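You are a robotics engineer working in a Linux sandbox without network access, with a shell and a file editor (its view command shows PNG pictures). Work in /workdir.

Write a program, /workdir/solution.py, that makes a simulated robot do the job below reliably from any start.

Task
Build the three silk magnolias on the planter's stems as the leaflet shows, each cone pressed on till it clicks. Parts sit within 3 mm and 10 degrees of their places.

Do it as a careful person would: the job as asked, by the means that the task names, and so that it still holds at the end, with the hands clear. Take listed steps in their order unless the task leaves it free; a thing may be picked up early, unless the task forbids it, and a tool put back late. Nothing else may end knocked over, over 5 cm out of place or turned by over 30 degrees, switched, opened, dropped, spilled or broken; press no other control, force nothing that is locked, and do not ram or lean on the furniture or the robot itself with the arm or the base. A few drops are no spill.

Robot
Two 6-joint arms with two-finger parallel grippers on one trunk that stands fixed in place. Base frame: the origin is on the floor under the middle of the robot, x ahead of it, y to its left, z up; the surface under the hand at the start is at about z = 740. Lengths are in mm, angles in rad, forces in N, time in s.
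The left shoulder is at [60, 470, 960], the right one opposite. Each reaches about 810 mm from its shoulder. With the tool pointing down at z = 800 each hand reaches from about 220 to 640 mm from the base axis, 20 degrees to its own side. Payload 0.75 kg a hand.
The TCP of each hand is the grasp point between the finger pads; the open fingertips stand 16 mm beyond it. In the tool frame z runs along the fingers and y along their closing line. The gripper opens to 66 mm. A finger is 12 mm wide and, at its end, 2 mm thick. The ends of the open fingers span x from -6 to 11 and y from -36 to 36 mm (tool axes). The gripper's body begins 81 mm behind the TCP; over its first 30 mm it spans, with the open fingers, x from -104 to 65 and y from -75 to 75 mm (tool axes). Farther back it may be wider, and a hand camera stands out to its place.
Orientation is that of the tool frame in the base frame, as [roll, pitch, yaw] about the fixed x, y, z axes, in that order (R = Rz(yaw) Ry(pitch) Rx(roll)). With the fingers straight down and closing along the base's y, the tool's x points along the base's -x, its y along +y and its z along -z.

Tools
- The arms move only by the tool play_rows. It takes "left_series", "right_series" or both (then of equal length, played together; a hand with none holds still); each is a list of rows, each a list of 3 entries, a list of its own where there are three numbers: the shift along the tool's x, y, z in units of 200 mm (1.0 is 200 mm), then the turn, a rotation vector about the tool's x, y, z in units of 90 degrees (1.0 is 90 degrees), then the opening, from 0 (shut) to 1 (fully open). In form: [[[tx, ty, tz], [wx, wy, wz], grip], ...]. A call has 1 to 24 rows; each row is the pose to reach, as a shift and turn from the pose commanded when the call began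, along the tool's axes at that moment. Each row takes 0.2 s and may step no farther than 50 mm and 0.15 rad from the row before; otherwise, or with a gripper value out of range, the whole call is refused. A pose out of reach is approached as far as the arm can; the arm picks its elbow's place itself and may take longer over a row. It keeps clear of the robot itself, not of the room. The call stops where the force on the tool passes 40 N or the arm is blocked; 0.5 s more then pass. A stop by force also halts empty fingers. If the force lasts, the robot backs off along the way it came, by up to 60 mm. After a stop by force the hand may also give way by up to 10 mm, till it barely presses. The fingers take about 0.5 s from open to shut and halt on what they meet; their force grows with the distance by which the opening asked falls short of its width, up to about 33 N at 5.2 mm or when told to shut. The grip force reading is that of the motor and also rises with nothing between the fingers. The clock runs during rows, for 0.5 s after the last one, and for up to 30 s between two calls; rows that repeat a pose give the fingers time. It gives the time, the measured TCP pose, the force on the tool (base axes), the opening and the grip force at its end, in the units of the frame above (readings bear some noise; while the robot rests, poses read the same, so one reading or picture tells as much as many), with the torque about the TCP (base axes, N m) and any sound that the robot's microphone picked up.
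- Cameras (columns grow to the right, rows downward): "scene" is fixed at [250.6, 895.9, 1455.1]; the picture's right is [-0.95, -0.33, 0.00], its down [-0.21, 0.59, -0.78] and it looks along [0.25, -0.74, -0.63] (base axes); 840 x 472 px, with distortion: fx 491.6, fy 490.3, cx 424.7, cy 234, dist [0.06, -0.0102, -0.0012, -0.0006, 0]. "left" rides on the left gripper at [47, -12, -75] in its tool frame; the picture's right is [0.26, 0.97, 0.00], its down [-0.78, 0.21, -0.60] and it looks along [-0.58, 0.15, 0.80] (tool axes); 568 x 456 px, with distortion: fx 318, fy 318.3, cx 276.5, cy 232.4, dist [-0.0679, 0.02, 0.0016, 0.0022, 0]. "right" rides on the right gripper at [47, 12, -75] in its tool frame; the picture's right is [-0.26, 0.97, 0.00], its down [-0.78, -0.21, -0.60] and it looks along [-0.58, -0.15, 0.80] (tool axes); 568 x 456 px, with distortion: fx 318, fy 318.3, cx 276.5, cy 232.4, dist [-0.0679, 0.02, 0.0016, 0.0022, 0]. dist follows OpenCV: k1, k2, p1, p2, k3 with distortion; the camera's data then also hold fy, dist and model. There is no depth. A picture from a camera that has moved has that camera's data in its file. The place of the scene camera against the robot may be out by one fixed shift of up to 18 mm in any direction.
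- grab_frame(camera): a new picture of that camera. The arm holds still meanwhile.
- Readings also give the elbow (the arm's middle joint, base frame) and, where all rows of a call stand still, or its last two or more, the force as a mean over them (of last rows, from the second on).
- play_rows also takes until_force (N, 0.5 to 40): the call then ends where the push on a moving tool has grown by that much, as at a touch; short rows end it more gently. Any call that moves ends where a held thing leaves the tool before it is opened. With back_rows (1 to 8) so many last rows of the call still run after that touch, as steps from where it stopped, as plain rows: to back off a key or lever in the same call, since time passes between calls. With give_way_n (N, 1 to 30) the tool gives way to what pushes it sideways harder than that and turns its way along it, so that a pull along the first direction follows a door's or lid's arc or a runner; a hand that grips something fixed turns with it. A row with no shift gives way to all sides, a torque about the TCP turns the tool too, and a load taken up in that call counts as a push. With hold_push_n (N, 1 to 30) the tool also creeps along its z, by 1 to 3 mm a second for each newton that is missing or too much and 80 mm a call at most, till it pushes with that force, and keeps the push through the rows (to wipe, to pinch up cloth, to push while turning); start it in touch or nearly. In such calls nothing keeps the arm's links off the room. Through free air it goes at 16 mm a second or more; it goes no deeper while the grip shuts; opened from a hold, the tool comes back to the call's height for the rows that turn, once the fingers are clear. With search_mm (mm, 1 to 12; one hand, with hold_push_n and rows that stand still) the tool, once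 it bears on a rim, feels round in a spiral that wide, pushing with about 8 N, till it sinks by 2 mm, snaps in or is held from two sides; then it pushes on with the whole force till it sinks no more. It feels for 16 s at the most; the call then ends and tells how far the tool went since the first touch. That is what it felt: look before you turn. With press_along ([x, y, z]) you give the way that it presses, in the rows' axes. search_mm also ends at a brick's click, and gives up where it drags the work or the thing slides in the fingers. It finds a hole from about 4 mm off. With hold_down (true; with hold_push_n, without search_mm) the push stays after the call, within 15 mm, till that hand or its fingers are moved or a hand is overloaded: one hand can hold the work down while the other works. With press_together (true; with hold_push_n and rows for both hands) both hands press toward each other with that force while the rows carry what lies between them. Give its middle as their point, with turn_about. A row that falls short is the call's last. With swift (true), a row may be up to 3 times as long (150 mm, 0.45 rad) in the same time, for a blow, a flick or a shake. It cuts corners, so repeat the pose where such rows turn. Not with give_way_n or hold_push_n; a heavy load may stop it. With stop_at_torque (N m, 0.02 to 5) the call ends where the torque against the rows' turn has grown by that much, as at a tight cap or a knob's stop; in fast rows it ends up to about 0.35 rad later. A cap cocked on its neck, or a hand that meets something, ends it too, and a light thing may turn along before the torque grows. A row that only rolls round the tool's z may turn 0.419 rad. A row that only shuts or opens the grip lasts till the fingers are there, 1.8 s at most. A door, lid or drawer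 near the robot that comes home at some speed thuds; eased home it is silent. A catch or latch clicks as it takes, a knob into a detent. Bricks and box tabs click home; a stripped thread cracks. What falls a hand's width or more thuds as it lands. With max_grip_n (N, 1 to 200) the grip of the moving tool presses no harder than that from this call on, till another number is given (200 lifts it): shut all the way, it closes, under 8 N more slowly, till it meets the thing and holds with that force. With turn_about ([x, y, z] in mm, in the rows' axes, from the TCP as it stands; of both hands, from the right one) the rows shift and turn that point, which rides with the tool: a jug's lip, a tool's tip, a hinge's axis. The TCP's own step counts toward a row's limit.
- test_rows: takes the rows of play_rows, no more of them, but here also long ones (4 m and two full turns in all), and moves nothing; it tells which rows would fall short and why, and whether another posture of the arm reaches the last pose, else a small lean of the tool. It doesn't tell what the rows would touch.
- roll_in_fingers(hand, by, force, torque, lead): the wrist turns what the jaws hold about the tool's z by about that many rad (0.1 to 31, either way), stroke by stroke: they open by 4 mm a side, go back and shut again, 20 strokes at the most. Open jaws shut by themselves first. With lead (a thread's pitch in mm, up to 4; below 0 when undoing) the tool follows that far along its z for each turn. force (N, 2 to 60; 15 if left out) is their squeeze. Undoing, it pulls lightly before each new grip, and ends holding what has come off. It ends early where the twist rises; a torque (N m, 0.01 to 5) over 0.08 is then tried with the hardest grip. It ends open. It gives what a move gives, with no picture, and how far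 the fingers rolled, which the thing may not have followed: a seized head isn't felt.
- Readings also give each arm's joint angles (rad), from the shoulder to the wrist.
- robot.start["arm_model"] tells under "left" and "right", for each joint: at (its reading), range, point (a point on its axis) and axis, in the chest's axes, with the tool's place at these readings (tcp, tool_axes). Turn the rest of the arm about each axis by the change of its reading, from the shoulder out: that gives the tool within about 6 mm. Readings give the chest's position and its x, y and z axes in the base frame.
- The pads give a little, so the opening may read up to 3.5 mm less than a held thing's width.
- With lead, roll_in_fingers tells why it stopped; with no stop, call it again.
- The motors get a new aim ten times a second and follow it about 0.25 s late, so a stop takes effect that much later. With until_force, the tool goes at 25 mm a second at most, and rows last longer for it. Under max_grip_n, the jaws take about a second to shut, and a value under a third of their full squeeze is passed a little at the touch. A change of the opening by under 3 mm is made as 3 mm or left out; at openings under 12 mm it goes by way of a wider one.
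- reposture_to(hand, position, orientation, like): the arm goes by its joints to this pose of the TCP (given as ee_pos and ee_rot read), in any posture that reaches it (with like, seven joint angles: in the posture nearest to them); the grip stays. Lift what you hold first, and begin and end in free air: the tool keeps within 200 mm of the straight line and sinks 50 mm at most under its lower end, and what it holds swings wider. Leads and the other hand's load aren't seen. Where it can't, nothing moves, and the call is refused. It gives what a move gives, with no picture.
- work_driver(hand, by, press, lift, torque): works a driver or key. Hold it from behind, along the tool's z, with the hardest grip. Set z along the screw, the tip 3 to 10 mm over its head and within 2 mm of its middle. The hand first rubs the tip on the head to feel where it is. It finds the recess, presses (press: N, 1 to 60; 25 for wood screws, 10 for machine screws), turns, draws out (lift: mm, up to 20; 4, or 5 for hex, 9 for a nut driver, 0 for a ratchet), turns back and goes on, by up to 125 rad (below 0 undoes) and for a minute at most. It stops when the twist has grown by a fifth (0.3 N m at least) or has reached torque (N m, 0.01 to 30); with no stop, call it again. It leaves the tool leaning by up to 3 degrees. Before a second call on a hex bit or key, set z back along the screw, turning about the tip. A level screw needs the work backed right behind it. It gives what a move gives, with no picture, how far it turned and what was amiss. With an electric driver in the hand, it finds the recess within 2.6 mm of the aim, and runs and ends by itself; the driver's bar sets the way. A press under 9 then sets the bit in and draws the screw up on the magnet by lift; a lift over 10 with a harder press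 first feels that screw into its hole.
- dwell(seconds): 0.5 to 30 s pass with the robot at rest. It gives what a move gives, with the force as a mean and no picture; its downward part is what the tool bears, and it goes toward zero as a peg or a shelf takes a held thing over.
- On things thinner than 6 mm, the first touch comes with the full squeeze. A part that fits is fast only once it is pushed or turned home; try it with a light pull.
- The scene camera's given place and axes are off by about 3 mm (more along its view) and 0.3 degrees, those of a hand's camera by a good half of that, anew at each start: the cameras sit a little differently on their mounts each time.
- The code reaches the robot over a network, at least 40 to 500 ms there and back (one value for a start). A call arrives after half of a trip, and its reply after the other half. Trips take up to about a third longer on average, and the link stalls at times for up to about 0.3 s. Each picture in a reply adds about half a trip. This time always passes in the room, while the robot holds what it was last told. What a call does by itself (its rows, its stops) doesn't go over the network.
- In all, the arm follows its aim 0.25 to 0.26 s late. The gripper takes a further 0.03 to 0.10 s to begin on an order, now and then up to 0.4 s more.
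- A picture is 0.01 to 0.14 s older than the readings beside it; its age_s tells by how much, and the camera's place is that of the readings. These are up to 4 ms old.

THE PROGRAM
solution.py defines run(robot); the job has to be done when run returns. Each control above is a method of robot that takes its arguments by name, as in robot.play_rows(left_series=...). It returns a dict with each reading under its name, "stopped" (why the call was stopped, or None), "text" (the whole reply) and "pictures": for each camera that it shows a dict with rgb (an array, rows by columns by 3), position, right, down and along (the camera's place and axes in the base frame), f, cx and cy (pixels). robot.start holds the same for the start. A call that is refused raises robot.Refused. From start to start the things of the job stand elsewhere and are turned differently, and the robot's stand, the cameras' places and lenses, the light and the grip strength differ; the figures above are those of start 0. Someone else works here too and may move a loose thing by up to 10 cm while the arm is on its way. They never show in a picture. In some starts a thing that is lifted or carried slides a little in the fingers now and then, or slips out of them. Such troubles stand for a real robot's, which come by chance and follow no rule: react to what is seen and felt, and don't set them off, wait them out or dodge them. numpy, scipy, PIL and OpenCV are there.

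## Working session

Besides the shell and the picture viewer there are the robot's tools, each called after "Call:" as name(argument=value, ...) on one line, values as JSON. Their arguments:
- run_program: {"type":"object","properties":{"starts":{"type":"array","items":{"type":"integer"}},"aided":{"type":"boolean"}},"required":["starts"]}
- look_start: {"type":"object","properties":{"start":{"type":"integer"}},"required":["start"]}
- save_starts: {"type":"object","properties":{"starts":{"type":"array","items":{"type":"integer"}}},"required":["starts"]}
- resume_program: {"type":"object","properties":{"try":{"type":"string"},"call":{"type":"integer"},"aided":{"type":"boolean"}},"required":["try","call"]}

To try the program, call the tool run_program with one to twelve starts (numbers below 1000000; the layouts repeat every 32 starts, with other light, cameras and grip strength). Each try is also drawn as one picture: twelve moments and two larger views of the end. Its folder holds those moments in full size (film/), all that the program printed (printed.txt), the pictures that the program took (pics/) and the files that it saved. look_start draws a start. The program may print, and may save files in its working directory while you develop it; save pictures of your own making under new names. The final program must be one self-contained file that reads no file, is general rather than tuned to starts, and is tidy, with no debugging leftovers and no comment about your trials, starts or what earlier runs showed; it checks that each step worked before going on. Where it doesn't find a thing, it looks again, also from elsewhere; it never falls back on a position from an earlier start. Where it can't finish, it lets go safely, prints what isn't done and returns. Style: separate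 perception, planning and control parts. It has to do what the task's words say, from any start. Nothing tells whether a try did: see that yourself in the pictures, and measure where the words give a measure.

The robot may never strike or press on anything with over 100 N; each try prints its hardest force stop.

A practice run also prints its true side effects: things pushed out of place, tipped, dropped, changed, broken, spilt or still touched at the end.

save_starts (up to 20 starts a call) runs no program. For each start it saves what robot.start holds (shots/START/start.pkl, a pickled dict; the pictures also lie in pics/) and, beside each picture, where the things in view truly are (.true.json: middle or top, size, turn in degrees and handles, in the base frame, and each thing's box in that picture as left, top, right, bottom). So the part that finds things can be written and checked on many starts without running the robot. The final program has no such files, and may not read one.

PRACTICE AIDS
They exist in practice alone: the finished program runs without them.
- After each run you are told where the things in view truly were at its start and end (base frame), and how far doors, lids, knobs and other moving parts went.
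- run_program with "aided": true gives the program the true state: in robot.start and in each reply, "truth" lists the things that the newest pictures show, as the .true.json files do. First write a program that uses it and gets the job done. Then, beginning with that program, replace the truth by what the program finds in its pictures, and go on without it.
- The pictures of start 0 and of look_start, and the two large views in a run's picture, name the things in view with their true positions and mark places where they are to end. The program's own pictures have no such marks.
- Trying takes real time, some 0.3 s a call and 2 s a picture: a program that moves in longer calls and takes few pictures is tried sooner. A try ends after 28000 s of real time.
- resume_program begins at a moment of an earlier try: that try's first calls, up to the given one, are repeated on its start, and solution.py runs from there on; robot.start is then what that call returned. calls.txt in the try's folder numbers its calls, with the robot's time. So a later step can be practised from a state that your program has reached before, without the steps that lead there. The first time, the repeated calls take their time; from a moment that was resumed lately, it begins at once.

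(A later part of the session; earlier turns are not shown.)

```bash
cd /workdir && cat src/10_kinematics.py src/20_camera.py
```

```text
# =============================================================================
# Geometry and kinematics
# =============================================================================

UP = np.array([0.0, 0.0, 1.0])
TABLE = 740.0
WORK_LOW, WORK_HIGH = (230.0, -520.0), (850.0, 620.0)     # the corners of the table area in reach
SIDES = ("left", "right")
SHOULDER = {"left": np.array([60.0, 470.0, 960.0]), "right": np.array([60.0, -470.0, 960.0])}
UPPER_ARM = np.array([59.55, 0.0, 300.0])
FOREARM = 300.0
HAND = 199.7
# The joint ranges that plans may use: inside the stops, and off the stretched elbow and wrist.
JOINT_LOW = np.array([-2.0, -1.6, 0.42, -2.7, 0.22, -2.95])
JOINT_HIGH = np.array([2.0, 1.2, 2.75, 2.7, 2.08, 2.95])
# The ranges that no command may leave.
STOP_LOW = np.array([-3.03, -1.8, 0.28, -3.03, 0.05, -3.03])
STOP_HIGH = np.array([3.03, 1.215, 3.08, 3.03, 2.18, 3.03])
deg = np.radians


def unit(v):
    return v / np.linalg.norm(v, axis=-1, keepdims=True)


def wrap(angle, period=2 * np.pi):
    return (angle + period / 2) % period - period / 2


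def heading(angle):
    """The level unit vector(s) that point along this angle."""
    angle = np.asarray(angle, float)
    return np.stack([np.cos(angle), np.sin(angle), np.zeros_like(angle)], -1)


def bearing(v):
    return np.arctan2(v[..., 1], v[..., 0])


def rot_z(angle):
    c, s = np.cos(angle), np.sin(angle)
    out = np.zeros(np.shape(angle) + (3, 3))
    out[..., 0, 0], out[..., 0, 1], out[..., 1, 0], out[..., 1, 1], out[..., 2, 2] = c, -s, s, c, 1
    return out


def rot_y(angle):
    c, s = np.cos(angle), np.sin(angle)
    out = np.zeros(np.shape(angle) + (3, 3))
    out[..., 0, 0], out[..., 0, 2], out[..., 2, 0], out[..., 2, 2], out[..., 1, 1] = c, s, -s, c, 1
    return out


def rot_vec(v):
    return Rotation.from_rotvec(v).as_matrix()


def log_rot(matrix):
    return Rotation.from_matrix(matrix).as_rotvec()


def turn(matrix, v):
    """Applies rotation(s) to vector(s)."""
    return np.einsum("...ij,...j->...i", matrix, v)


def hand_axes(azimuth, tilt):
    """Tool axes with a level closing line, the camera on the `azimuth` side and the fingers
    swung from straight down toward that side by `tilt` (so the camera is on top if tilt > 0)."""
    return rot_z(azimuth) @ rot_y(-np.asarray(tilt, float)) @ np.diag([1.0, -1.0, -1.0])


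def joint_margin(q):
    """How far q lies inside the usable joint ranges (negative outside or out of reach)."""
    return np.minimum(q - JOINT_LOW, JOINT_HIGH - q).min(-1)


class Chain:
    """The links of an arm whose shoulder has the given place and axes."""

    def __init__(self, shoulder, frame=np.eye(3)):
        self.shoulder, self.frame = shoulder, frame

    def links(self, q):
        """Elbow, wrist and tool position and the tool's axes for joint angles q (..., 6)."""
        q = np.asarray(q, float)
        axes = self.frame @ rot_z(q[..., 0]) @ rot_y(q[..., 1])
        elbow = self.shoulder + axes @ UPPER_ARM
        axes = axes @ rot_y(q[..., 2])
        wrist = elbow + FOREARM * axes[..., 2]
        axes = axes @ rot_z(q[..., 3]) @ rot_y(q[..., 4]) @ rot_z(q[..., 5])
        return elbow, wrist, wrist + HAND * axes[..., 2], axes

    def forward(self, q):
        return self.links(q)[2:]

    def inverse(self, position, axes):
        """Joint angles (elbow up, wrist bent down) for tool pose(s); stretched where out of reach."""
        wrist = (position - HAND * axes[..., 2] - self.shoulder) @ self.frame
        upper = np.linalg.norm(UPPER_ARM)
        lean = np.arctan2(UPPER_ARM[0], UPPER_ARM[2])
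        cosine = ((wrist ** 2).sum(-1) - upper ** 2 - FOREARM ** 2) / (2 * upper * FOREARM)
        bend = np.arccos(np.clip(cosine, -1, 1))
        waist = bearing(wrist)
        shoulder = (np.arctan2(np.hypot(wrist[..., 0], wrist[..., 1]), wrist[..., 2]) - lean
                    - np.arctan2(FOREARM * np.sin(bend), upper + FOREARM * np.cos(bend)))
        elbow = bend + lean
        rest = np.swapaxes(self.frame @ rot_z(waist) @ rot_y(shoulder + elbow), -1, -2) @ axes
        return np.stack([waist, shoulder, elbow, np.arctan2(rest[..., 1, 2], rest[..., 0, 2]),
                         np.arccos(np.clip(rest[..., 2, 2], -1, 1)),
                         np.arctan2(rest[..., 2, 1], -rest[..., 2, 0])], -1)

    def jacobian(self, q, point):
        """How a point that rides with the tool moves with each joint (3 x 6, mm per rad)."""
        elbow, wrist, _, axes = self.links(q)
        waist = self.frame @ rot_z(q[0])
        forearm = waist @ rot_y(q[1] + q[2])
        pivots = np.array([self.shoulder, self.shoulder, elbow, wrist, wrist, wrist])
        hinges = np.array([waist[:, 2], waist[:, 1], waist[:, 1], forearm[:, 2],
                           (forearm @ rot_z(q[3]))[:, 1], axes[:, 2]])
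        return np.cross(hinges, point - pivots).T

    def gravity_load(self, q):
        """The rough torque of the arm's own weight about each joint (N m)."""
        elbow, wrist, _, axes = self.links(q)
        masses = ((0.8, (self.shoulder + elbow) / 2, 2), (0.75, (elbow + wrist) / 2, 3),
                  (0.8, wrist + axes @ [-10.0, 0.0, 90.0], 6))
        load = np.zeros(6)
        for mass, centre, joints in masses:
            load[:joints] -= 9.81e-3 * mass * self.jacobian(q, centre)[2, :joints]
        return load

# =============================================================================
# Perception: cameras and their calibration
# =============================================================================

class Mount:
    """What is known of how an arm and its camera differ from what the readings say."""

    # How large the errors may be: joint offsets, camera shift and turn, shoulder shift and lean.
    LEEWAY = np.array([0.02, 0.008, 0.012, 0.04, 0.04, 0.04, 2, 2, 2.5, 0.003, 0.003, 0.002,
                       4, 3, 3, 0.005, 0.006])

    def __init__(self, side, start):
        self.side = side
        self.nominal = Chain(SHOULDER[side])
        self.pairs = []
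        self.cast = np.zeros(3)         # the camera's colour cast, as light, red and blue
        self.errors = np.zeros(len(self.LEEWAY))
        self.compare(start["pictures"][side], *read_pose(start, side))

    def compare(self, picture, position, axes):
        """Fits how the pose that comes with a picture relates to the pose read for the tool:
        by a part that rides with the tool (the seat) and a small one fixed in the room."""
        self.pairs.append((position, axes, np.array(picture["position"]), picture_axes(picture)))
        positions, tools, places, cameras = map(np.array, zip(*self.pairs))
        first = tools[0].T @ cameras[0]
        terms = np.concatenate([tools, np.broadcast_to(np.eye(3), tools.shape)], 2).reshape(-1, 6)
        solver = np.linalg.solve(terms.T @ terms + np.diag([0, 0, 0, 0.05, 0.05, 0.05]), terms.T)
        shift = solver @ (places - positions).ravel()
        twist = solver @ log_rot(cameras @ np.swapaxes(tools @ first, 1, 2)).ravel()
        self.given_place, self.room_shift = shift[:3], shift[3:]
        self.given_axes, self.room_turn = rot_vec(twist[:3]) @ first, rot_vec(twist[3:])

    def reading_of(self, picture):
        """The joint readings at which a picture was taken."""
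        axes = self.room_turn.T @ picture_axes(picture) @ self.given_axes.T
        place = picture["position"] - self.room_shift
        return self.nominal.inverse(place - axes @ self.given_place, axes)

    @property
    def offsets(self):
        return self.errors[:6]

    @property
    def place(self):
        return self.given_place + self.errors[6:9]

    @property
    def axes(self):
        return rot_vec(self.errors[9:12]) @ self.given_axes

    @property
    def chain(self):
        return Chain(SHOULDER[self.side] + self.errors[12:15], rot_vec([*self.errors[15:], 0.0]))

    def camera_pose(self, readings):
        position, axes = self.chain.forward(readings + self.offsets)
        return position + axes @ self.place, axes @ self.axes


def read_pose(reply, side):
    return (np.array(reply[side + "_ee_pos"], float),
            Rotation.from_euler("xyz", reply[side + "_ee_rot"]).as_matrix())


def picture_axes(picture):
    u, _, v = np.linalg.svd(np.array([picture["right"], picture["down"], picture["along"]]).T)
    return u @ v


class Camera:
    """A lens at a pose."""

    def __init__(self, picture, origin=None, axes=None):
        self.origin = np.array(picture["position"], float) if origin is None else origin
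        self.axes = picture_axes(picture) if axes is None else axes
        self.focal = np.array([picture["f"], picture.get("fy", picture["f"])])
        self.centre = np.array([picture["cx"], picture["cy"]])
        self.distortion = np.array(picture.get("dist", np.zeros(5)), float)

    def _distort(self, xy):
        k1, k2, p1, p2, k3 = self.distortion
        x, y = xy[..., 0], xy[..., 1]
        r2 = np.minimum(x * x + y * y, 3.0)
        gain = 1 + r2 * (k1 + r2 * (k2 + r2 * k3))
        return np.stack([x * gain + 2 * p1 * x * y + p2 * (r2 + 2 * x * x),
                         y * gain + p1 * (r2 + 2 * y * y) + 2 * p2 * x * y], -1)

    def project(self, points):
        local = (points - self.origin) @ self.axes
        return self._distort(local[..., :2] / np.maximum(local[..., 2:], 1e-3)) * self.focal + self.centre

    def ray(self, pixels):
        seen = (np.asarray(pixels, float) - self.centre) / self.focal
        xy = seen.copy()
        for _ in range(8):
            xy += seen - self._distort(xy)
        return unit(np.concatenate([xy, np.ones_like(xy[..., :1])], -1) @ self.axes.T)

    def at_height(self, pixels, z):
        ray = self.ray(pixels)
        return self.origin + ray * ((z - self.origin[2]) / ray[..., 2])[..., None]


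def good_sight(origin, points):
    """Whether points are near enough, and seen steeply enough, to make out parts there."""
    line = origin - points
    distance = np.linalg.norm(line, axis=-1)
    return (distance < 540) & (line[..., 2] > 0.65 * distance)


class View:
    """A picture of a hand camera."""

    # The corners of one finger in tool axes, with y counted from its inner face.
    FINGER = np.array([[7, 0, 16.5], [-6.5, 0, 16.5], [7, 3, 16.5], [-22.5, 7, -59], [16, 4, -30],
                       [26, 8, -45], [-17.5, 53, -60], [18, 34, -36], [22, 48, -60]])

    def __init__(self, picture, mount, opening):
        self.picture, self.mount = picture, mount
        self.image = cv2.GaussianBlur(np.asarray(picture["rgb"], np.float32), (0, 0), 0.6)
        self.locate()
        fingers = np.zeros(self.image.shape[:2], np.uint8)
        own = Camera(picture, mount.place, mount.axes)
        for sign in (1, -1):
            corners = own.project((self.FINGER + [0, opening / 2, 0]) * [1, sign, 1])
            cv2.fillConvexPoly(fingers, cv2.convexHull(corners.astype(np.int32)), 1)
        near = cv2.dilate(fingers, np.ones((13, 13), np.uint8)) > 0
        dark = near & (self.image.max(2) < 70) & (np.ptp(self.image, axis=2) < 14) & (opening > 30)
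        covered = cv2.erode(fingers, np.ones((9, 9), np.uint8)) | dark
        self.image[cv2.dilate(covered, np.ones((3, 3), np.uint8)) > 0] = np.nan

    def locate(self):
        """Works out the camera's pose under the present calibration."""
        self.reading = self.mount.reading_of(self.picture)
        self.hand = self.mount.chain.forward(self.reading + self.mount.offsets)
        self.camera = Camera(self.picture, *self.mount.camera_pose(self.reading))

    def rgb_at(self, pixels):
        """The colours at pixels (..., 2); NaN outside the picture and on the fingers."""
        flat = pixels.reshape(-1, 2).astype(np.float32)
        rows = np.resize(flat, (len(flat) // 256 + 1, 256, 2))
        out = cv2.remap(self.image, rows, None, cv2.INTER_LINEAR,
                        borderMode=cv2.BORDER_CONSTANT, borderValue=(np.nan,) * 3)
        return out.reshape(-1, 3)[:len(flat)].reshape(pixels.shape[:-1] + (3,))

    def tints(self, points):
        """Light, redness and blueness (three arrays) where points (..., 3) show."""
        return np.moveaxis(to_tints(self.rgb_at(self.camera.project(points))) - self.mount.cast, -1, 0)

    def scale(self, point):
        """Pixels per mm at a point."""
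        return self.camera.focal[0] / np.linalg.norm(point - self.camera.origin)


def to_tints(rgb):
    logs = np.log(rgb + 6)
    return np.stack([logs[..., 1], logs[..., 0] - logs[..., 1], logs[..., 2] - logs[..., 1]], -1)


WOOD = np.array([0.29, -0.39])      # redness and blueness of the table under neutral light


def balance_colours(mount, views):
    """Takes the camera's colour cast from the table, the commonest colour in its pictures."""
    tints = np.concatenate([to_tints(view.image[::3, ::3]).reshape(-1, 3) for view in views])
    tints = tints[tints[:, 0] > 3.9, 1:]
    centre = WOOD
    for reach in (0.2, 0.14, 0.1, 0.07, 0.07):
        centre = np.median(tints[np.linalg.norm(tints - centre, axis=1) < reach], axis=0)
    mount.cast[1:] = centre - WOOD


def is_wood(tints):
    return (abs(tints[1] - WOOD[0]) < 0.11) & (abs(tints[2] - WOOD[1] + 0.02) < 0.17)


def is_green(tints):
    return (tints[1] < 0.04) & (tints[1] + tints[2] < -0.42)


def is_leaf(tints):
    return is_green(tints) & (tints[1] < -0.25)


def is_cream(tints):
    return (abs(tints[1] - 0.055) < 0.115) & (tints[2] > -0.5) & (tints[2] < -0.085) & (tints[0] > 4.1)


def is_pink(tints):
    return (tints[1] > 0.2) & (tints[2] > -0.14)


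def is_yellow(tints):
    return (tints[1] > 0.08) & (tints[1] < 0.42) & (tints[2] < -0.68)


def darkness(rgb):
    return -rgb.mean(-1)


def greenness(rgb):
    return to_tints(rgb) @ [0, -40, -12]


def blueness(rgb):
    return to_tints(rgb) @ [0, -20, 20]


def circle(count):
    return heading(np.arange(count) * 2 * np.pi / count)


def level_grid(low, high, step, z):
    xs, ys = np.arange(low[0], high[0], step), np.arange(low[1], high[1], step)
    return np.stack(np.meshgrid(xs, ys, [z], indexing="ij"), -1)[:, :, 0]


def lathe(profile, count=20):
    """The points of a body of revolution about z, from (radius, height) pairs."""
    return np.concatenate([circle(count) * radius + UP * z for radius, z in profile])


@dataclass
class Outline:
    """A convex body to be matched with edges in pictures."""
    cloud: np.ndarray
    contrast: object = None         # colours -> a value that is higher inside; None for any edge
    shown: object = None            # (view, points) -> which of the points can be seen


def trace_outline(view, outline, reach, spacing):
    """Seeks edges across a body's outline.

    Returns how to blend the cloud's points into the places that were tried, the outline's
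    normals there, the edges' offsets in pixels and their strengths (0 if none, NaN if hidden)."""
    pixels = view.camera.project(outline.cloud)
    hull = cv2.convexHull(pixels.astype(np.float32), returnPoints=False)[:, 0]
    after = np.roll(hull, -1)
    sides = pixels[after] - pixels[hull]
    lengths = np.linalg.norm(sides, axis=1) + 1e-9
    ends = np.cumsum(lengths)
    count = int(np.clip(ends[-1] / spacing, 24, 160))
    along = (np.arange(count) + 0.5) * ends[-1] / count
    side = np.searchsorted(ends, along)
    share = 1 - (ends[side] - along) / lengths[side]
    blend = np.zeros((count, len(pixels)))
    blend[np.arange(count), hull[side]] += 1 - share
    blend[np.arange(count), after[side]] += share
    points = blend @ outline.cloud
    normals = (sides / lengths[:, None])[side] @ [[0, -1], [1, 0]]
    steps = np.arange(-reach - 1, reach + 1.01, 0.5)
    rgb = view.rgb_at(view.camera.project(points)[:, None] + normals[:, None] * steps[:, None])
    if outline.contrast is None:
        drop = np.linalg.norm(rgb[:, :-2] - rgb[:, 2:], axis=2)
    else:
        drop = outline.contrast(rgb[:, :-2]) - outline.contrast(rgb[:, 2:])
    hidden = np.isnan(drop).any(1)
    if outline.shown is not None:
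        hidden |= ~outline.shown(view, points)
    drop, steps = np.nan_to_num(drop), steps[1:-1]
    best = np.argmax(drop[:, 1:-1] * np.exp(-0.3 * (steps[1:-1] / reach) ** 2), axis=1) + 1
    low, top, high = (drop[np.arange(count), best + k] for k in (-1, 0, 1))
    offsets = steps[best] + 0.25 * np.clip((low - high) / np.minimum(low + high - 2 * top, -1e-6), -1, 1)
    strengths = np.where((top >= low) & (top >= high), np.maximum(top, 0), 0)
    return blend, normals, offsets, np.where(hidden, np.nan, strengths)


@dataclass
class Fit:
    values: np.ndarray
    found: float            # how many of the places tried have an edge on the outline
    tried: int

    @property
    def share(self):
        return self.found / max(self.tried, 1)


def fit_outlines(views, model, guess, leeway, reaches=(3, 2, 2), spacing=3.0, edge=6.0):
    """Adjusts the values of model(values) -> [Outline] till the outlines lie on edges."""
    values, leeway = np.array(guess, float), np.array(leeway, float)
    for reach in reaches:
        outlines = model(values)
        nudged = [model(values + step) for step in np.diag(leeway * 1e-3)]
        slopes, offsets, strengths = [], [], []
        for view in views:
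            for k, outline in enumerate(outlines):
                blend, normals, offset, strength = trace_outline(view, outline, reach, spacing)
                clouds = np.array([outline.cloud] + [other[k].cloud for other in nudged])
                moved = (view.camera.project(blend @ clouds) * normals).sum(2)
                slopes.append((moved[1:] - moved[0]).T * 1e3)
                offsets.append(offset)
                strengths.append(strength)
        slopes, offsets, strengths = map(np.concatenate, (slopes, offsets, strengths))
        trust = np.nan_to_num(strengths ** 2 / (strengths ** 2 + edge ** 2))
        step = np.zeros(len(values))
        for tolerance in (reach / 2, reach / 4, 0.5, 0.5):
            weights = trust / (1 + ((offsets - slopes @ step) / tolerance) ** 2) ** 1.5
            normal = (slopes.T * weights) @ slopes + np.eye(len(values))
            step = np.linalg.solve(normal, (slopes.T * weights) @ offsets + (guess - values) / leeway)
        values = values + step * leeway
    on_edge = (abs(offsets - slopes @ step) < 1) & (strengths > edge)
    return Fit(values, on_edge.sum(), np.isfinite(strengths).sum())
```

```bash
cd /workdir && cat src/30_parts.py
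```

```text
# =============================================================================
# Perception: the parts
# =============================================================================

@dataclass(frozen=True)
class Kind:
    name: str
    radius: float       # of the whole part, seen from above
    height: float       # of the whole part as it lies on the table
    hub: float          # the length of its hub, which is what it adds to a stem
    width: float        # between the fingers
    tips: float         # how high over the table the fingertips stay when they take it
    lobes: int          # its leaves or petals
    notch: float = 0.0  # the radius between two lobes
    brim: float = 0.0   # the height of the lobes' outline


LEAF = Kind("leaf pair", 59.0, 12.0, 12.0, 13.0, 3.3, 2, 12.0, 5.0)
WIDE = Kind("wide petal ring", 55.0, 23.0, 12.0, 13.0, 3.7, 6, 44.0, 20.0)
NARROW = Kind("narrow petal ring", 41.0, 32.0, 12.0, 13.0, 4.5, 6, 31.0, 25.0)
STAMEN = Kind("stamen ring", 12.0, 10.0, 10.0, 22.0, 0.7, 0)
CONE = Kind("cone", 13.0, 16.0, 24.0, 15.5, 1.5, 0)
LAYERS = (LEAF, WIDE, NARROW, STAMEN, CONE)
HOLE_RADIUS = 3.6
CONE_BODY = lathe([(8.0, 0), (7.9, 12), (7.2, 16), (6.0, 19), (4.25, 21.5), (2.6, 23.2), (0.7, 24)])
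CONE_REST = deg(92)         # a cone's lean from upright as it lies


@dataclass(eq=False)
class Part:
    kind: Kind
    pink: bool
    origin: np.ndarray      # the lower mouth of its hole
    axes: np.ndarray        # z runs up its hole, x to the tip of a leaf or petal
    relays: int = 0         # how often it has been laid elsewhere
    mishaps: list = field(default_factory=list)     # the moves that have failed on it

    @classmethod
    def lying(cls, kind, pink, middle, yaw):
        if kind is not CONE:
            return cls(kind, pink, np.array([*middle[:2], TABLE]), rot_z(yaw))
        axes = rot_z(yaw) @ rot_y(CONE_REST)
        return cls(kind, pink, np.array([*middle[:2], TABLE + 8]) - 12 * axes[:, 2], axes)

    @property
    def middle(self):
        return self.origin + self.axes[:, 2] * self.kind.hub / 2

    @property
    def yaw(self):
        return bearing(self.axes[:, 2 if self.kind is CONE else 0])

    @property
    def sort(self):
        return self.kind, self.pink

    def __str__(self):
        return ("pink " if self.pink else "") + self.kind.name


@dataclass(eq=False)
class Hole:
    """The hole in a part's hub, as one picture shows it."""
    view: View
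    pixel: np.ndarray
    kind: Kind
    pink: bool

    @property
    def place(self):
        return self.view.camera.at_height(self.pixel, TABLE + self.kind.hub)


def fit_hole(view, centre):
    """The middle of a lying hub's hole near `centre`, or None."""
    scale = view.scale(centre)
    fit = fit_outlines([view], lambda v: [Outline(centre + circle(32) * v[2] + [v[0], v[1], 0], darkness)],
                       [0, 0, HOLE_RADIUS], [3, 3, 1], (max(2.5, 1.5 * scale), 2, 1.5), 2.0)
    if fit.share < (0.7 if scale < 1.5 else 0.4) or fit.tried < 18 or not 2.7 < fit.values[2] < 4.4:
        return None
    return centre + [*fit.values[:2], 0]


def find_hole_centres(view, low=WORK_LOW, high=WORK_HIGH, rise=11.5):
    """The middles of the round dark holes that a picture shows between two corners of the table."""
    grid = level_grid(low, high, 1.0, TABLE + rise)
    light = cv2.GaussianBlur(view.tints(grid)[0], (5, 5), 0.7)
    ring = np.min([np.roll(light, step, (0, 1)) for step in np.round(circle(12)[:, :2] * 5.1).astype(int)], 0)
    depth = np.nan_to_num(ring - light)
    peaks = grid[(depth > 0.4) & (depth == ndimage.maximum_filter(depth, 7))]
    centres = [fit_hole(view, peak) for peak in peaks[good_sight(view.camera.origin, peaks)]]
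    return [centre for centre in centres if centre is not None]


def name_hub(view, centre):
    """Tells from the colours round a hole which part it belongs to: (kind, is it pink) or None."""
    def share(test, radius, rise):
        tints = view.tints(centre + circle(48) * radius + UP * rise)
        seen = np.isfinite(tints[0])
        return test(tints)[seen].mean() if seen.sum() >= 14 else np.nan

    if share(is_yellow, 5.5, 0) > 0.7:
        return (STAMEN, False) if share(is_yellow, 22, -10) < 0.3 else None
    if not share(lambda t: (t[1] < 0.13) & (t[2] < -0.24), 5.1, 0) > 0.6:
        return None
    for test, pink in ((is_pink, True), (is_cream, False)):
        if share(test, 22, -5) > 0.75:
            wide, narrow = share(test, 45, 2), share(test, 45, 20)
            if wide > 0.8:
                return (WIDE, pink) if share(test, 64, 8) < 0.5 else None
            return (NARROW, pink) if narrow < 0.3 and wide < 0.6 else None
    leafy = 0.08 < share(is_green, 38, -6) < 0.5 and share(is_wood, 22, -12) > 0.25
    return (LEAF, False) if leafy else None


def find_holes(view):
    """All hub holes that a picture shows on the table."""
    named = [(view.camera.project(centre), name_hub(view, centre)) for centre in find_hole_centres(view)]
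    return [Hole(view, pixel, *name) for pixel, name in named if name]


def find_turn(views, part):
    """How far the lobes that the pictures show are turned about the part's z from its x,
    and how well they match the outline (1 at best)."""
    kind = part.kind
    angles = np.arange(360) * np.pi / 180
    radii = np.linspace(max(kind.notch - 2, 24), kind.radius + 2, 12)[:, None]
    points = part.origin + (radii[..., None] * heading(angles) + UP * kind.brim) @ part.axes.T
    test = is_leaf if kind is LEAF else is_pink if part.pink else is_cream
    votes = np.array([np.where(np.isfinite(tints[0]), 2.0 * test(tints) - 1, 0)
                      for tints in (view.tints(points) for view in views)])
    across = wrap(angles, 2 * np.pi / kind.lobes) / min(np.pi / kind.lobes, deg(25 if kind is LEAF else 30))
    edge = kind.notch + (kind.radius - kind.notch) * np.sqrt(np.maximum(1 - across ** 2, 0))
    pattern = np.tanh((edge - radii) / 2)
    match = np.fft.irfft(np.fft.rfft(votes.sum(0)) * np.conj(np.fft.rfft(pattern))).sum(0)
    match = ndimage.gaussian_filter1d(match, 1.5, mode="wrap")
    return wrap(angles[np.argmax(match)], 2 * np.pi / kind.lobes), match.max() / max(abs(votes).sum(), 1200)


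def find_green_spots(view):
    """Where a picture shows something green of a cone's size on the bare table."""
    grid = level_grid(WORK_LOW, WORK_HIGH, 1.5, TABLE + 8)
    labels, _ = ndimage.label(ndimage.binary_opening(is_green(view.tints(grid)), iterations=2))
    spots = []
    for k, box in enumerate(ndimage.find_objects(labels)):
        cells = grid[box][labels[box] == k + 1]
        middle = cells.mean(0)
        around = view.tints(middle + circle(24) * 19)
        if (80 < len(cells) < 290 and np.linalg.norm(cells - middle, axis=1).max() < 19
                and good_sight(view.camera.origin, middle)
                and is_wood(around).mean() > 0.45 and is_green(around).mean() < 0.1):
            spots.append(middle)
    return spots


def fit_cone(views, middle):
    """The lying cone near `middle`, or None."""
    def model(values):
        cone = Part.lying(CONE, False, values, values[2])
        return [Outline(cone.origin + CONE_BODY @ cone.axes.T, greenness)]

    reach = max(5, 3.5 * max(view.scale(middle) for view in views))
    fits = [fit_outlines(views, model, [*middle[:2], yaw], [2, 2, 0.6], (reach, reach, reach / 2, 3, 2), 2.0, 3.0)
            for yaw in np.arange(12) * np.pi / 6]
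    best = max(fits, key=lambda fit: fit.found)
    return Part.lying(CONE, False, best.values, best.values[2]) if best.share > 0.35 and best.found > 15 else None


def clusters(items, keys, gate):
    """Sorts items into groups whose keys lie close together."""
    if len(items) < 2:
        return [[item] for item in items]
    labels = fclusterdata(keys, gate, "distance", method="average")
    return [[item for item, own in zip(items, labels) if own == label] for label in np.unique(labels)]


def group_holes(holes, gate):
    """Sorts sightings into groups that seem to show the same part."""
    return clusters(holes, [[*hole.place[:2], 1000 * LAYERS.index(hole.kind), 1000 * hole.pink] for hole in holes], gate)


class Sightings:
    """What a series of pictures shows of the parts that lie on the table."""

    def __init__(self, views=()):
        self.views, self.unasked, self.holes, self.spots = [], [], [], []
        for view in views:
            self.add(view)

    def add(self, view):
        self.views.append(view)
        self.unasked.append(view)
        self.holes.extend(find_holes(view))
        self.spots.extend((view, view.camera.project(spot)) for spot in find_green_spots(view))

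    def unconfirmed(self, parts):
        """Where pictures not asked about before seem to show a part other than the given ones."""
        places = [hole.place for hole in self.holes if hole.view in self.unasked]
        places += [view.camera.at_height(pixel, TABLE + 8) for view, pixel in self.spots if view in self.unasked]
        self.unasked = []
        return [place for place in places
                if all(np.linalg.norm((place - part.middle)[:2]) > max(part.kind.radius, 15) for part in parts)]

    def parts(self):
        """The parts on which two or more pictures agree, the surest first."""
        found = []
        for group in group_holes(self.holes, 6):
            part = Part.lying(group[0].kind, group[0].pink, np.median([hole.place for hole in group], 0), 0.0)
            if part.kind.lobes:
                part.axes = rot_z(find_turn([hole.view for hole in group], part)[0])
            found.append((len(group), part))
        spots = [(view, view.camera.at_height(pixel, TABLE + 8)) for view, pixel in self.spots]
        for group in clusters(spots, [place for _, place in spots], 8):
            if len(group) > 1:
                views, places = zip(*group)
                found.append((len(group), fit_cone(views, np.mean(places, 0))))
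        return [part for count, part in sorted(found, key=lambda pair: -pair[0]) if count > 1 and part]


def refind(view, part):
    """A lying part as a close picture shows it, or None if it isn't at its place."""
    if part.kind is CONE:
        middle = part.middle
        for _ in range(4):
            grid = level_grid(middle - 17, middle + 17, 1.0, TABLE + 8)
            green = is_green(view.tints(grid)) & (np.linalg.norm(grid - middle, axis=2) < 17)
            middle = grid[green].mean(0) if green.sum() > 30 else middle
        return fit_cone([view], middle)
    for centre in find_hole_centres(view, part.middle - 13, part.middle + 13, part.kind.hub):
        if np.linalg.norm((centre - part.middle)[:2]) < 6:
            found = Part.lying(part.kind, part.pink, centre, part.yaw)
            twist, match = find_turn([view], found) if part.kind.lobes else (0.0, 0.0)
            return Part.lying(part.kind, part.pink, centre, part.yaw + twist) if match > 0.35 else found
    return None


def is_gone(view, part):
    """Whether a picture shows the bare table at a part's place."""
    return is_wood(view.tints(part.middle + circle(12) * 5)).mean() > 0.9


# =============================================================================
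# Perception: a part between the fingers
# =============================================================================

PAD = np.array([0.0, 0.0, 10.0])        # the point between the pads that is set on a part's axis


@dataclass
class Hold:
    """How a part sits in the hand: its origin and axes in the tool's axes."""
    part: Part
    origin: np.ndarray
    axes: np.ndarray
    measured: bool = False

    @classmethod
    def of(cls, part, position, axes):
        inward = np.swapaxes(axes, -1, -2)
        return cls(part, turn(inward, part.origin - position), inward @ part.axes)

    def hand_pose(self, origin, axes):
        """The tool pose that gives the part this pose."""
        tool = axes @ np.swapaxes(self.axes, -1, -2)
        return origin - turn(tool, self.origin), tool

    def part_at(self, position, axes):
        return Part(self.part.kind, self.part.pink, position + axes @ self.origin, axes @ self.axes)

    def centred(self, in_line):
        """The hold once the closing fingers have pushed the part to their middle, and maybe into line."""
        lengthwise = unit(self.axes[:, 2] * [1, 0, 1])
        axes = rot_vec(np.cross(self.axes[:, 2], lengthwise) * in_line) @ self.axes
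        middle = (self.origin + self.axes[:, 2] * self.part.kind.hub / 2) * [1, 0, 1]
        return Hold(self.part, middle - axes[:, 2] * self.part.kind.hub / 2, axes)

    def slid(self, shift, pitch):
        """The hold after the part has shifted, and has swung about the closing line."""
        return Hold(self.part, PAD + shift + rot_y(pitch) @ (self.origin - PAD), rot_y(pitch) @ self.axes, True)

    @property
    def top(self):
        return self.origin + self.axes[:, 2] * self.part.kind.hub

    def balls(self):
        """Balls (x, y, z, radius) in tool axes that cover the part."""
        kind = self.part.kind
        rim = circle(2 if kind is LEAF else 10) * max(kind.radius - 14, 0) + UP * (kind.brim or kind.hub / 2)
        points = np.concatenate([rim, rim * [0.5, 0.5, 0.6]])
        return np.c_[self.origin + points @ self.axes.T, np.full(len(points), 16.0)]


def held_outlines(part):
    """The edges of a hub that show while it is between the fingers."""
    def rim(radius, height):
        return part.origin + lathe([(radius, height)], 32) @ part.axes.T

    def through(height):
        def shown(view, points):
            eye, points = ((p - part.origin) @ part.axes for p in (view.camera.origin, points))
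            crossing = eye + (points - eye) * (height - eye[2]) / (points[:, 2:] - eye[2])
            return np.hypot(crossing[:, 0], crossing[:, 1]) < HOLE_RADIUS
        return shown

    top, bottom = part.kind.hub, 1.0
    return [Outline(rim(9.05 if part.kind is STAMEN else 7.05, top)),
            Outline(rim(HOLE_RADIUS, top), None, through(bottom)),
            Outline(rim(HOLE_RADIUS, bottom), None, through(top))]


def fit_hold(view, hold):
    """How a part sits in the fingers now, or None if the picture doesn't show it there."""
    away = unit((PAD - view.mount.place) * [1, 0, 1])
    ways = np.array([np.cross([0, 1, 0], away), [0, 1, 0], away])

    def slid(values):
        return hold.slid(values[:3] @ ways, values[3])

    def fit(up, depth, pitch):
        return fit_outlines([view], lambda values: held_outlines(slid(values).part_at(*view.hand)),
                            [up, 0, depth, pitch], leeway, (5, 3, 2, 2), 2.0, 3.0)

    aslant = abs(away @ hold.axes[:, 2]) < np.cos(deg(30))
    if aslant:      # the outline then tells little of the distance
        leeway, depths, pitches = [1.5, 0.5, 0.05, 0.02], [0], [0]
    else:
        leeway, depths, pitches = [1.5, 0.7, 1.5, 0.05], [0, 4], [-0.12, 0, 0.12]
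    best = fit(0, 0, 0)
    if best.share < 0.7:
        best = max([best, *(fit(*guess) for guess in product((-5, -2.5, 0, 2.5, 5), depths, pitches))],
                   key=lambda f: f.found * (1 - 0.015 * np.linalg.norm(f.values * [1, 1, 1, 40])))
    if best.share < 0.5:
        return hold if aslant else None
    change = ways @ (slid(best.values).top - hold.top)
    return hold if hold.measured and (abs(change) < [0.7, 0.7, 3.0]).all() else slid(best.values)


def fit_cone_hold(view, hold):
    """How a cone that was taken with this hold sits in the fingers now, going by the green between them."""
    eye, middle = view.mount.place, (hold.origin + hold.top) / 2
    away = unit((PAD - eye) * [1, 0, 1])
    ways = np.array([np.cross([0, 1, 0], away), [0, 1, 0]])
    plane = level_grid((-22, -13), (22.1, 13.1), 0.5, 0.0).reshape(-1, 3)[:, :2]
    tints = view.tints(view.hand[0] + (PAD + plane @ ways) @ view.hand[1].T)
    green = np.nan_to_num(np.tanh(2.4 - np.array([1.1, 15, 3.1]) @ tints))
    votes = np.where(abs(plane[:, 1]) < 5.5, green, np.maximum(green, -0.15))   # the pads may hide its sides
    normals = circle(24)[:, :2].T
    extents = plane @ normals

    def moved(values):
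        up, aside, pitch, yaw = values * [4.0, 0.3, 0.11, 0.03]
        swing = rot_vec([0, pitch, yaw])
        return Hold(hold.part, middle + [up, aside] @ ways + swing @ (hold.origin - middle), swing @ hold.axes)

    def misfit(values):
        guess = moved(values)
        rays = guess.origin + CONE_BODY @ guess.axes.T - eye
        outline = (eye + rays * ((PAD - eye) @ away / (rays @ away))[:, None] - PAD) @ ways.T
        cover = np.clip(0.5 + ((outline @ normals).max(0) - extents).min(1) / 0.8, 0, 1)
        return 3.0 * (values ** 2).sum() - cover @ votes / 4

    first = min(np.outer(np.arange(-2, 2.1, 0.5), [1, 0, 0, 0]), key=misfit)
    options = {"initial_simplex": first + 0.4 * np.eye(5, 4, -1), "xatol": 0.02, "fatol": 0.05}
    return moved(minimize(misfit, first, method="Nelder-Mead", options=options).x)


# =============================================================================
# Perception: a part on its pin
# =============================================================================

# The rims of the lobes, which alternate round a part: (degrees, radius, height) from the tip down one side.
RIMS = {
    LEAF: ([(0, 59, 5), (14, 52.5, 6), (22.9, 41.7, 6.7), (25.6, 31, 4.7), (26, 18, 3)],) * 2,
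    WIDE: ([(0, 55.7, 21.5), (14, 53.6, 19), (28, 47.3, 15)],
           [(0, 52.7, 23), (14, 51, 20.5), (28, 45.7, 17), (38, 36.6, 12), (43, 26, 8)]),
    NARROW: ([(0, 40.8, 29.5), (14, 39.1, 26), (28, 34.4, 18.5)],
             [(0, 38.4, 31.3), (14, 37, 28.3), (28, 33, 22), (40, 28.2, 15), (47, 21.5, 8.7)]),
}


@cache
def rim_points(kind):
    """Pairs (2, n, 3) of close points along the rims of a part's lobes."""
    pairs = []
    for lobe in range(kind.lobes):
        half = np.array(RIMS[kind][lobe % 2], float)
        knots = np.r_[half[:0:-1] * [-1, 1, 1], half]
        along = np.linspace(0, len(knots) - 1, 24 * len(knots) // kind.lobes) + [[0.0], [0.02]]
        angle, radius, height = np.moveaxis(CubicSpline(np.arange(len(knots)), knots)(along), -1, 0)[..., None]
        pairs.append(heading(deg(angle[..., 0] + 360 * lobe / kind.lobes)) * radius + UP * height)
    return np.concatenate(pairs, 1)


def match_rims(view, part, yaws):
    """How well the rims of a part's lobes, turned by each of the yaws, lie on the edges in a close
    picture; these show even against petals of the same colour."""
    points = rim_points(part.kind)[:, None] @ np.swapaxes(part.axes @ rot_z(yaws), 1, 2)
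    pixels = view.camera.project(part.origin + points)
    across = unit(pixels[1] - pixels[0]) @ [[0, -1.3], [1.3, 0]]
    scores = []
    for shift in product(np.arange(-3, 4) * 0.8 * view.scale(part.origin), repeat=2):
        inside, outside = (to_tints(view.rgb_at(pixels[0] + shift + way)) for way in (across, -across))
        edges = np.tanh(np.linalg.norm(inside - outside, axis=-1) / 0.1)
        scores.append((np.nansum(edges, 1) + 8) / (np.isfinite(edges).sum(1) + 20))
    return ndimage.gaussian_filter1d(np.max(scores, 0), 0.7, mode="wrap")


def find_turn_on_pin(views, part):
    """How far a part is turned from its place on a pin, or None if the pictures don't show it there."""
    if part.kind is STAMEN:
        top = part.origin + UP * part.kind.hub + circle(24) * 6.5
        return 0.0 if is_yellow(views[-1].tints(top)).mean() > 0.4 else None
    period = 2 * np.pi / part.kind.lobes
    yaws = np.arange(0, min(2 * period, np.pi), deg(1))
    scores = np.mean([match_rims(view, part, yaws) for view in views], axis=0)
    best = yaws[np.argmax(scores)]
    lead = scores.max() - scores[abs(wrap(yaws - best, period)) > deg(9)].max()
    return wrap(best, period) if lead > 0.09 - 0.012 * (len(views) - 1) else None
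```

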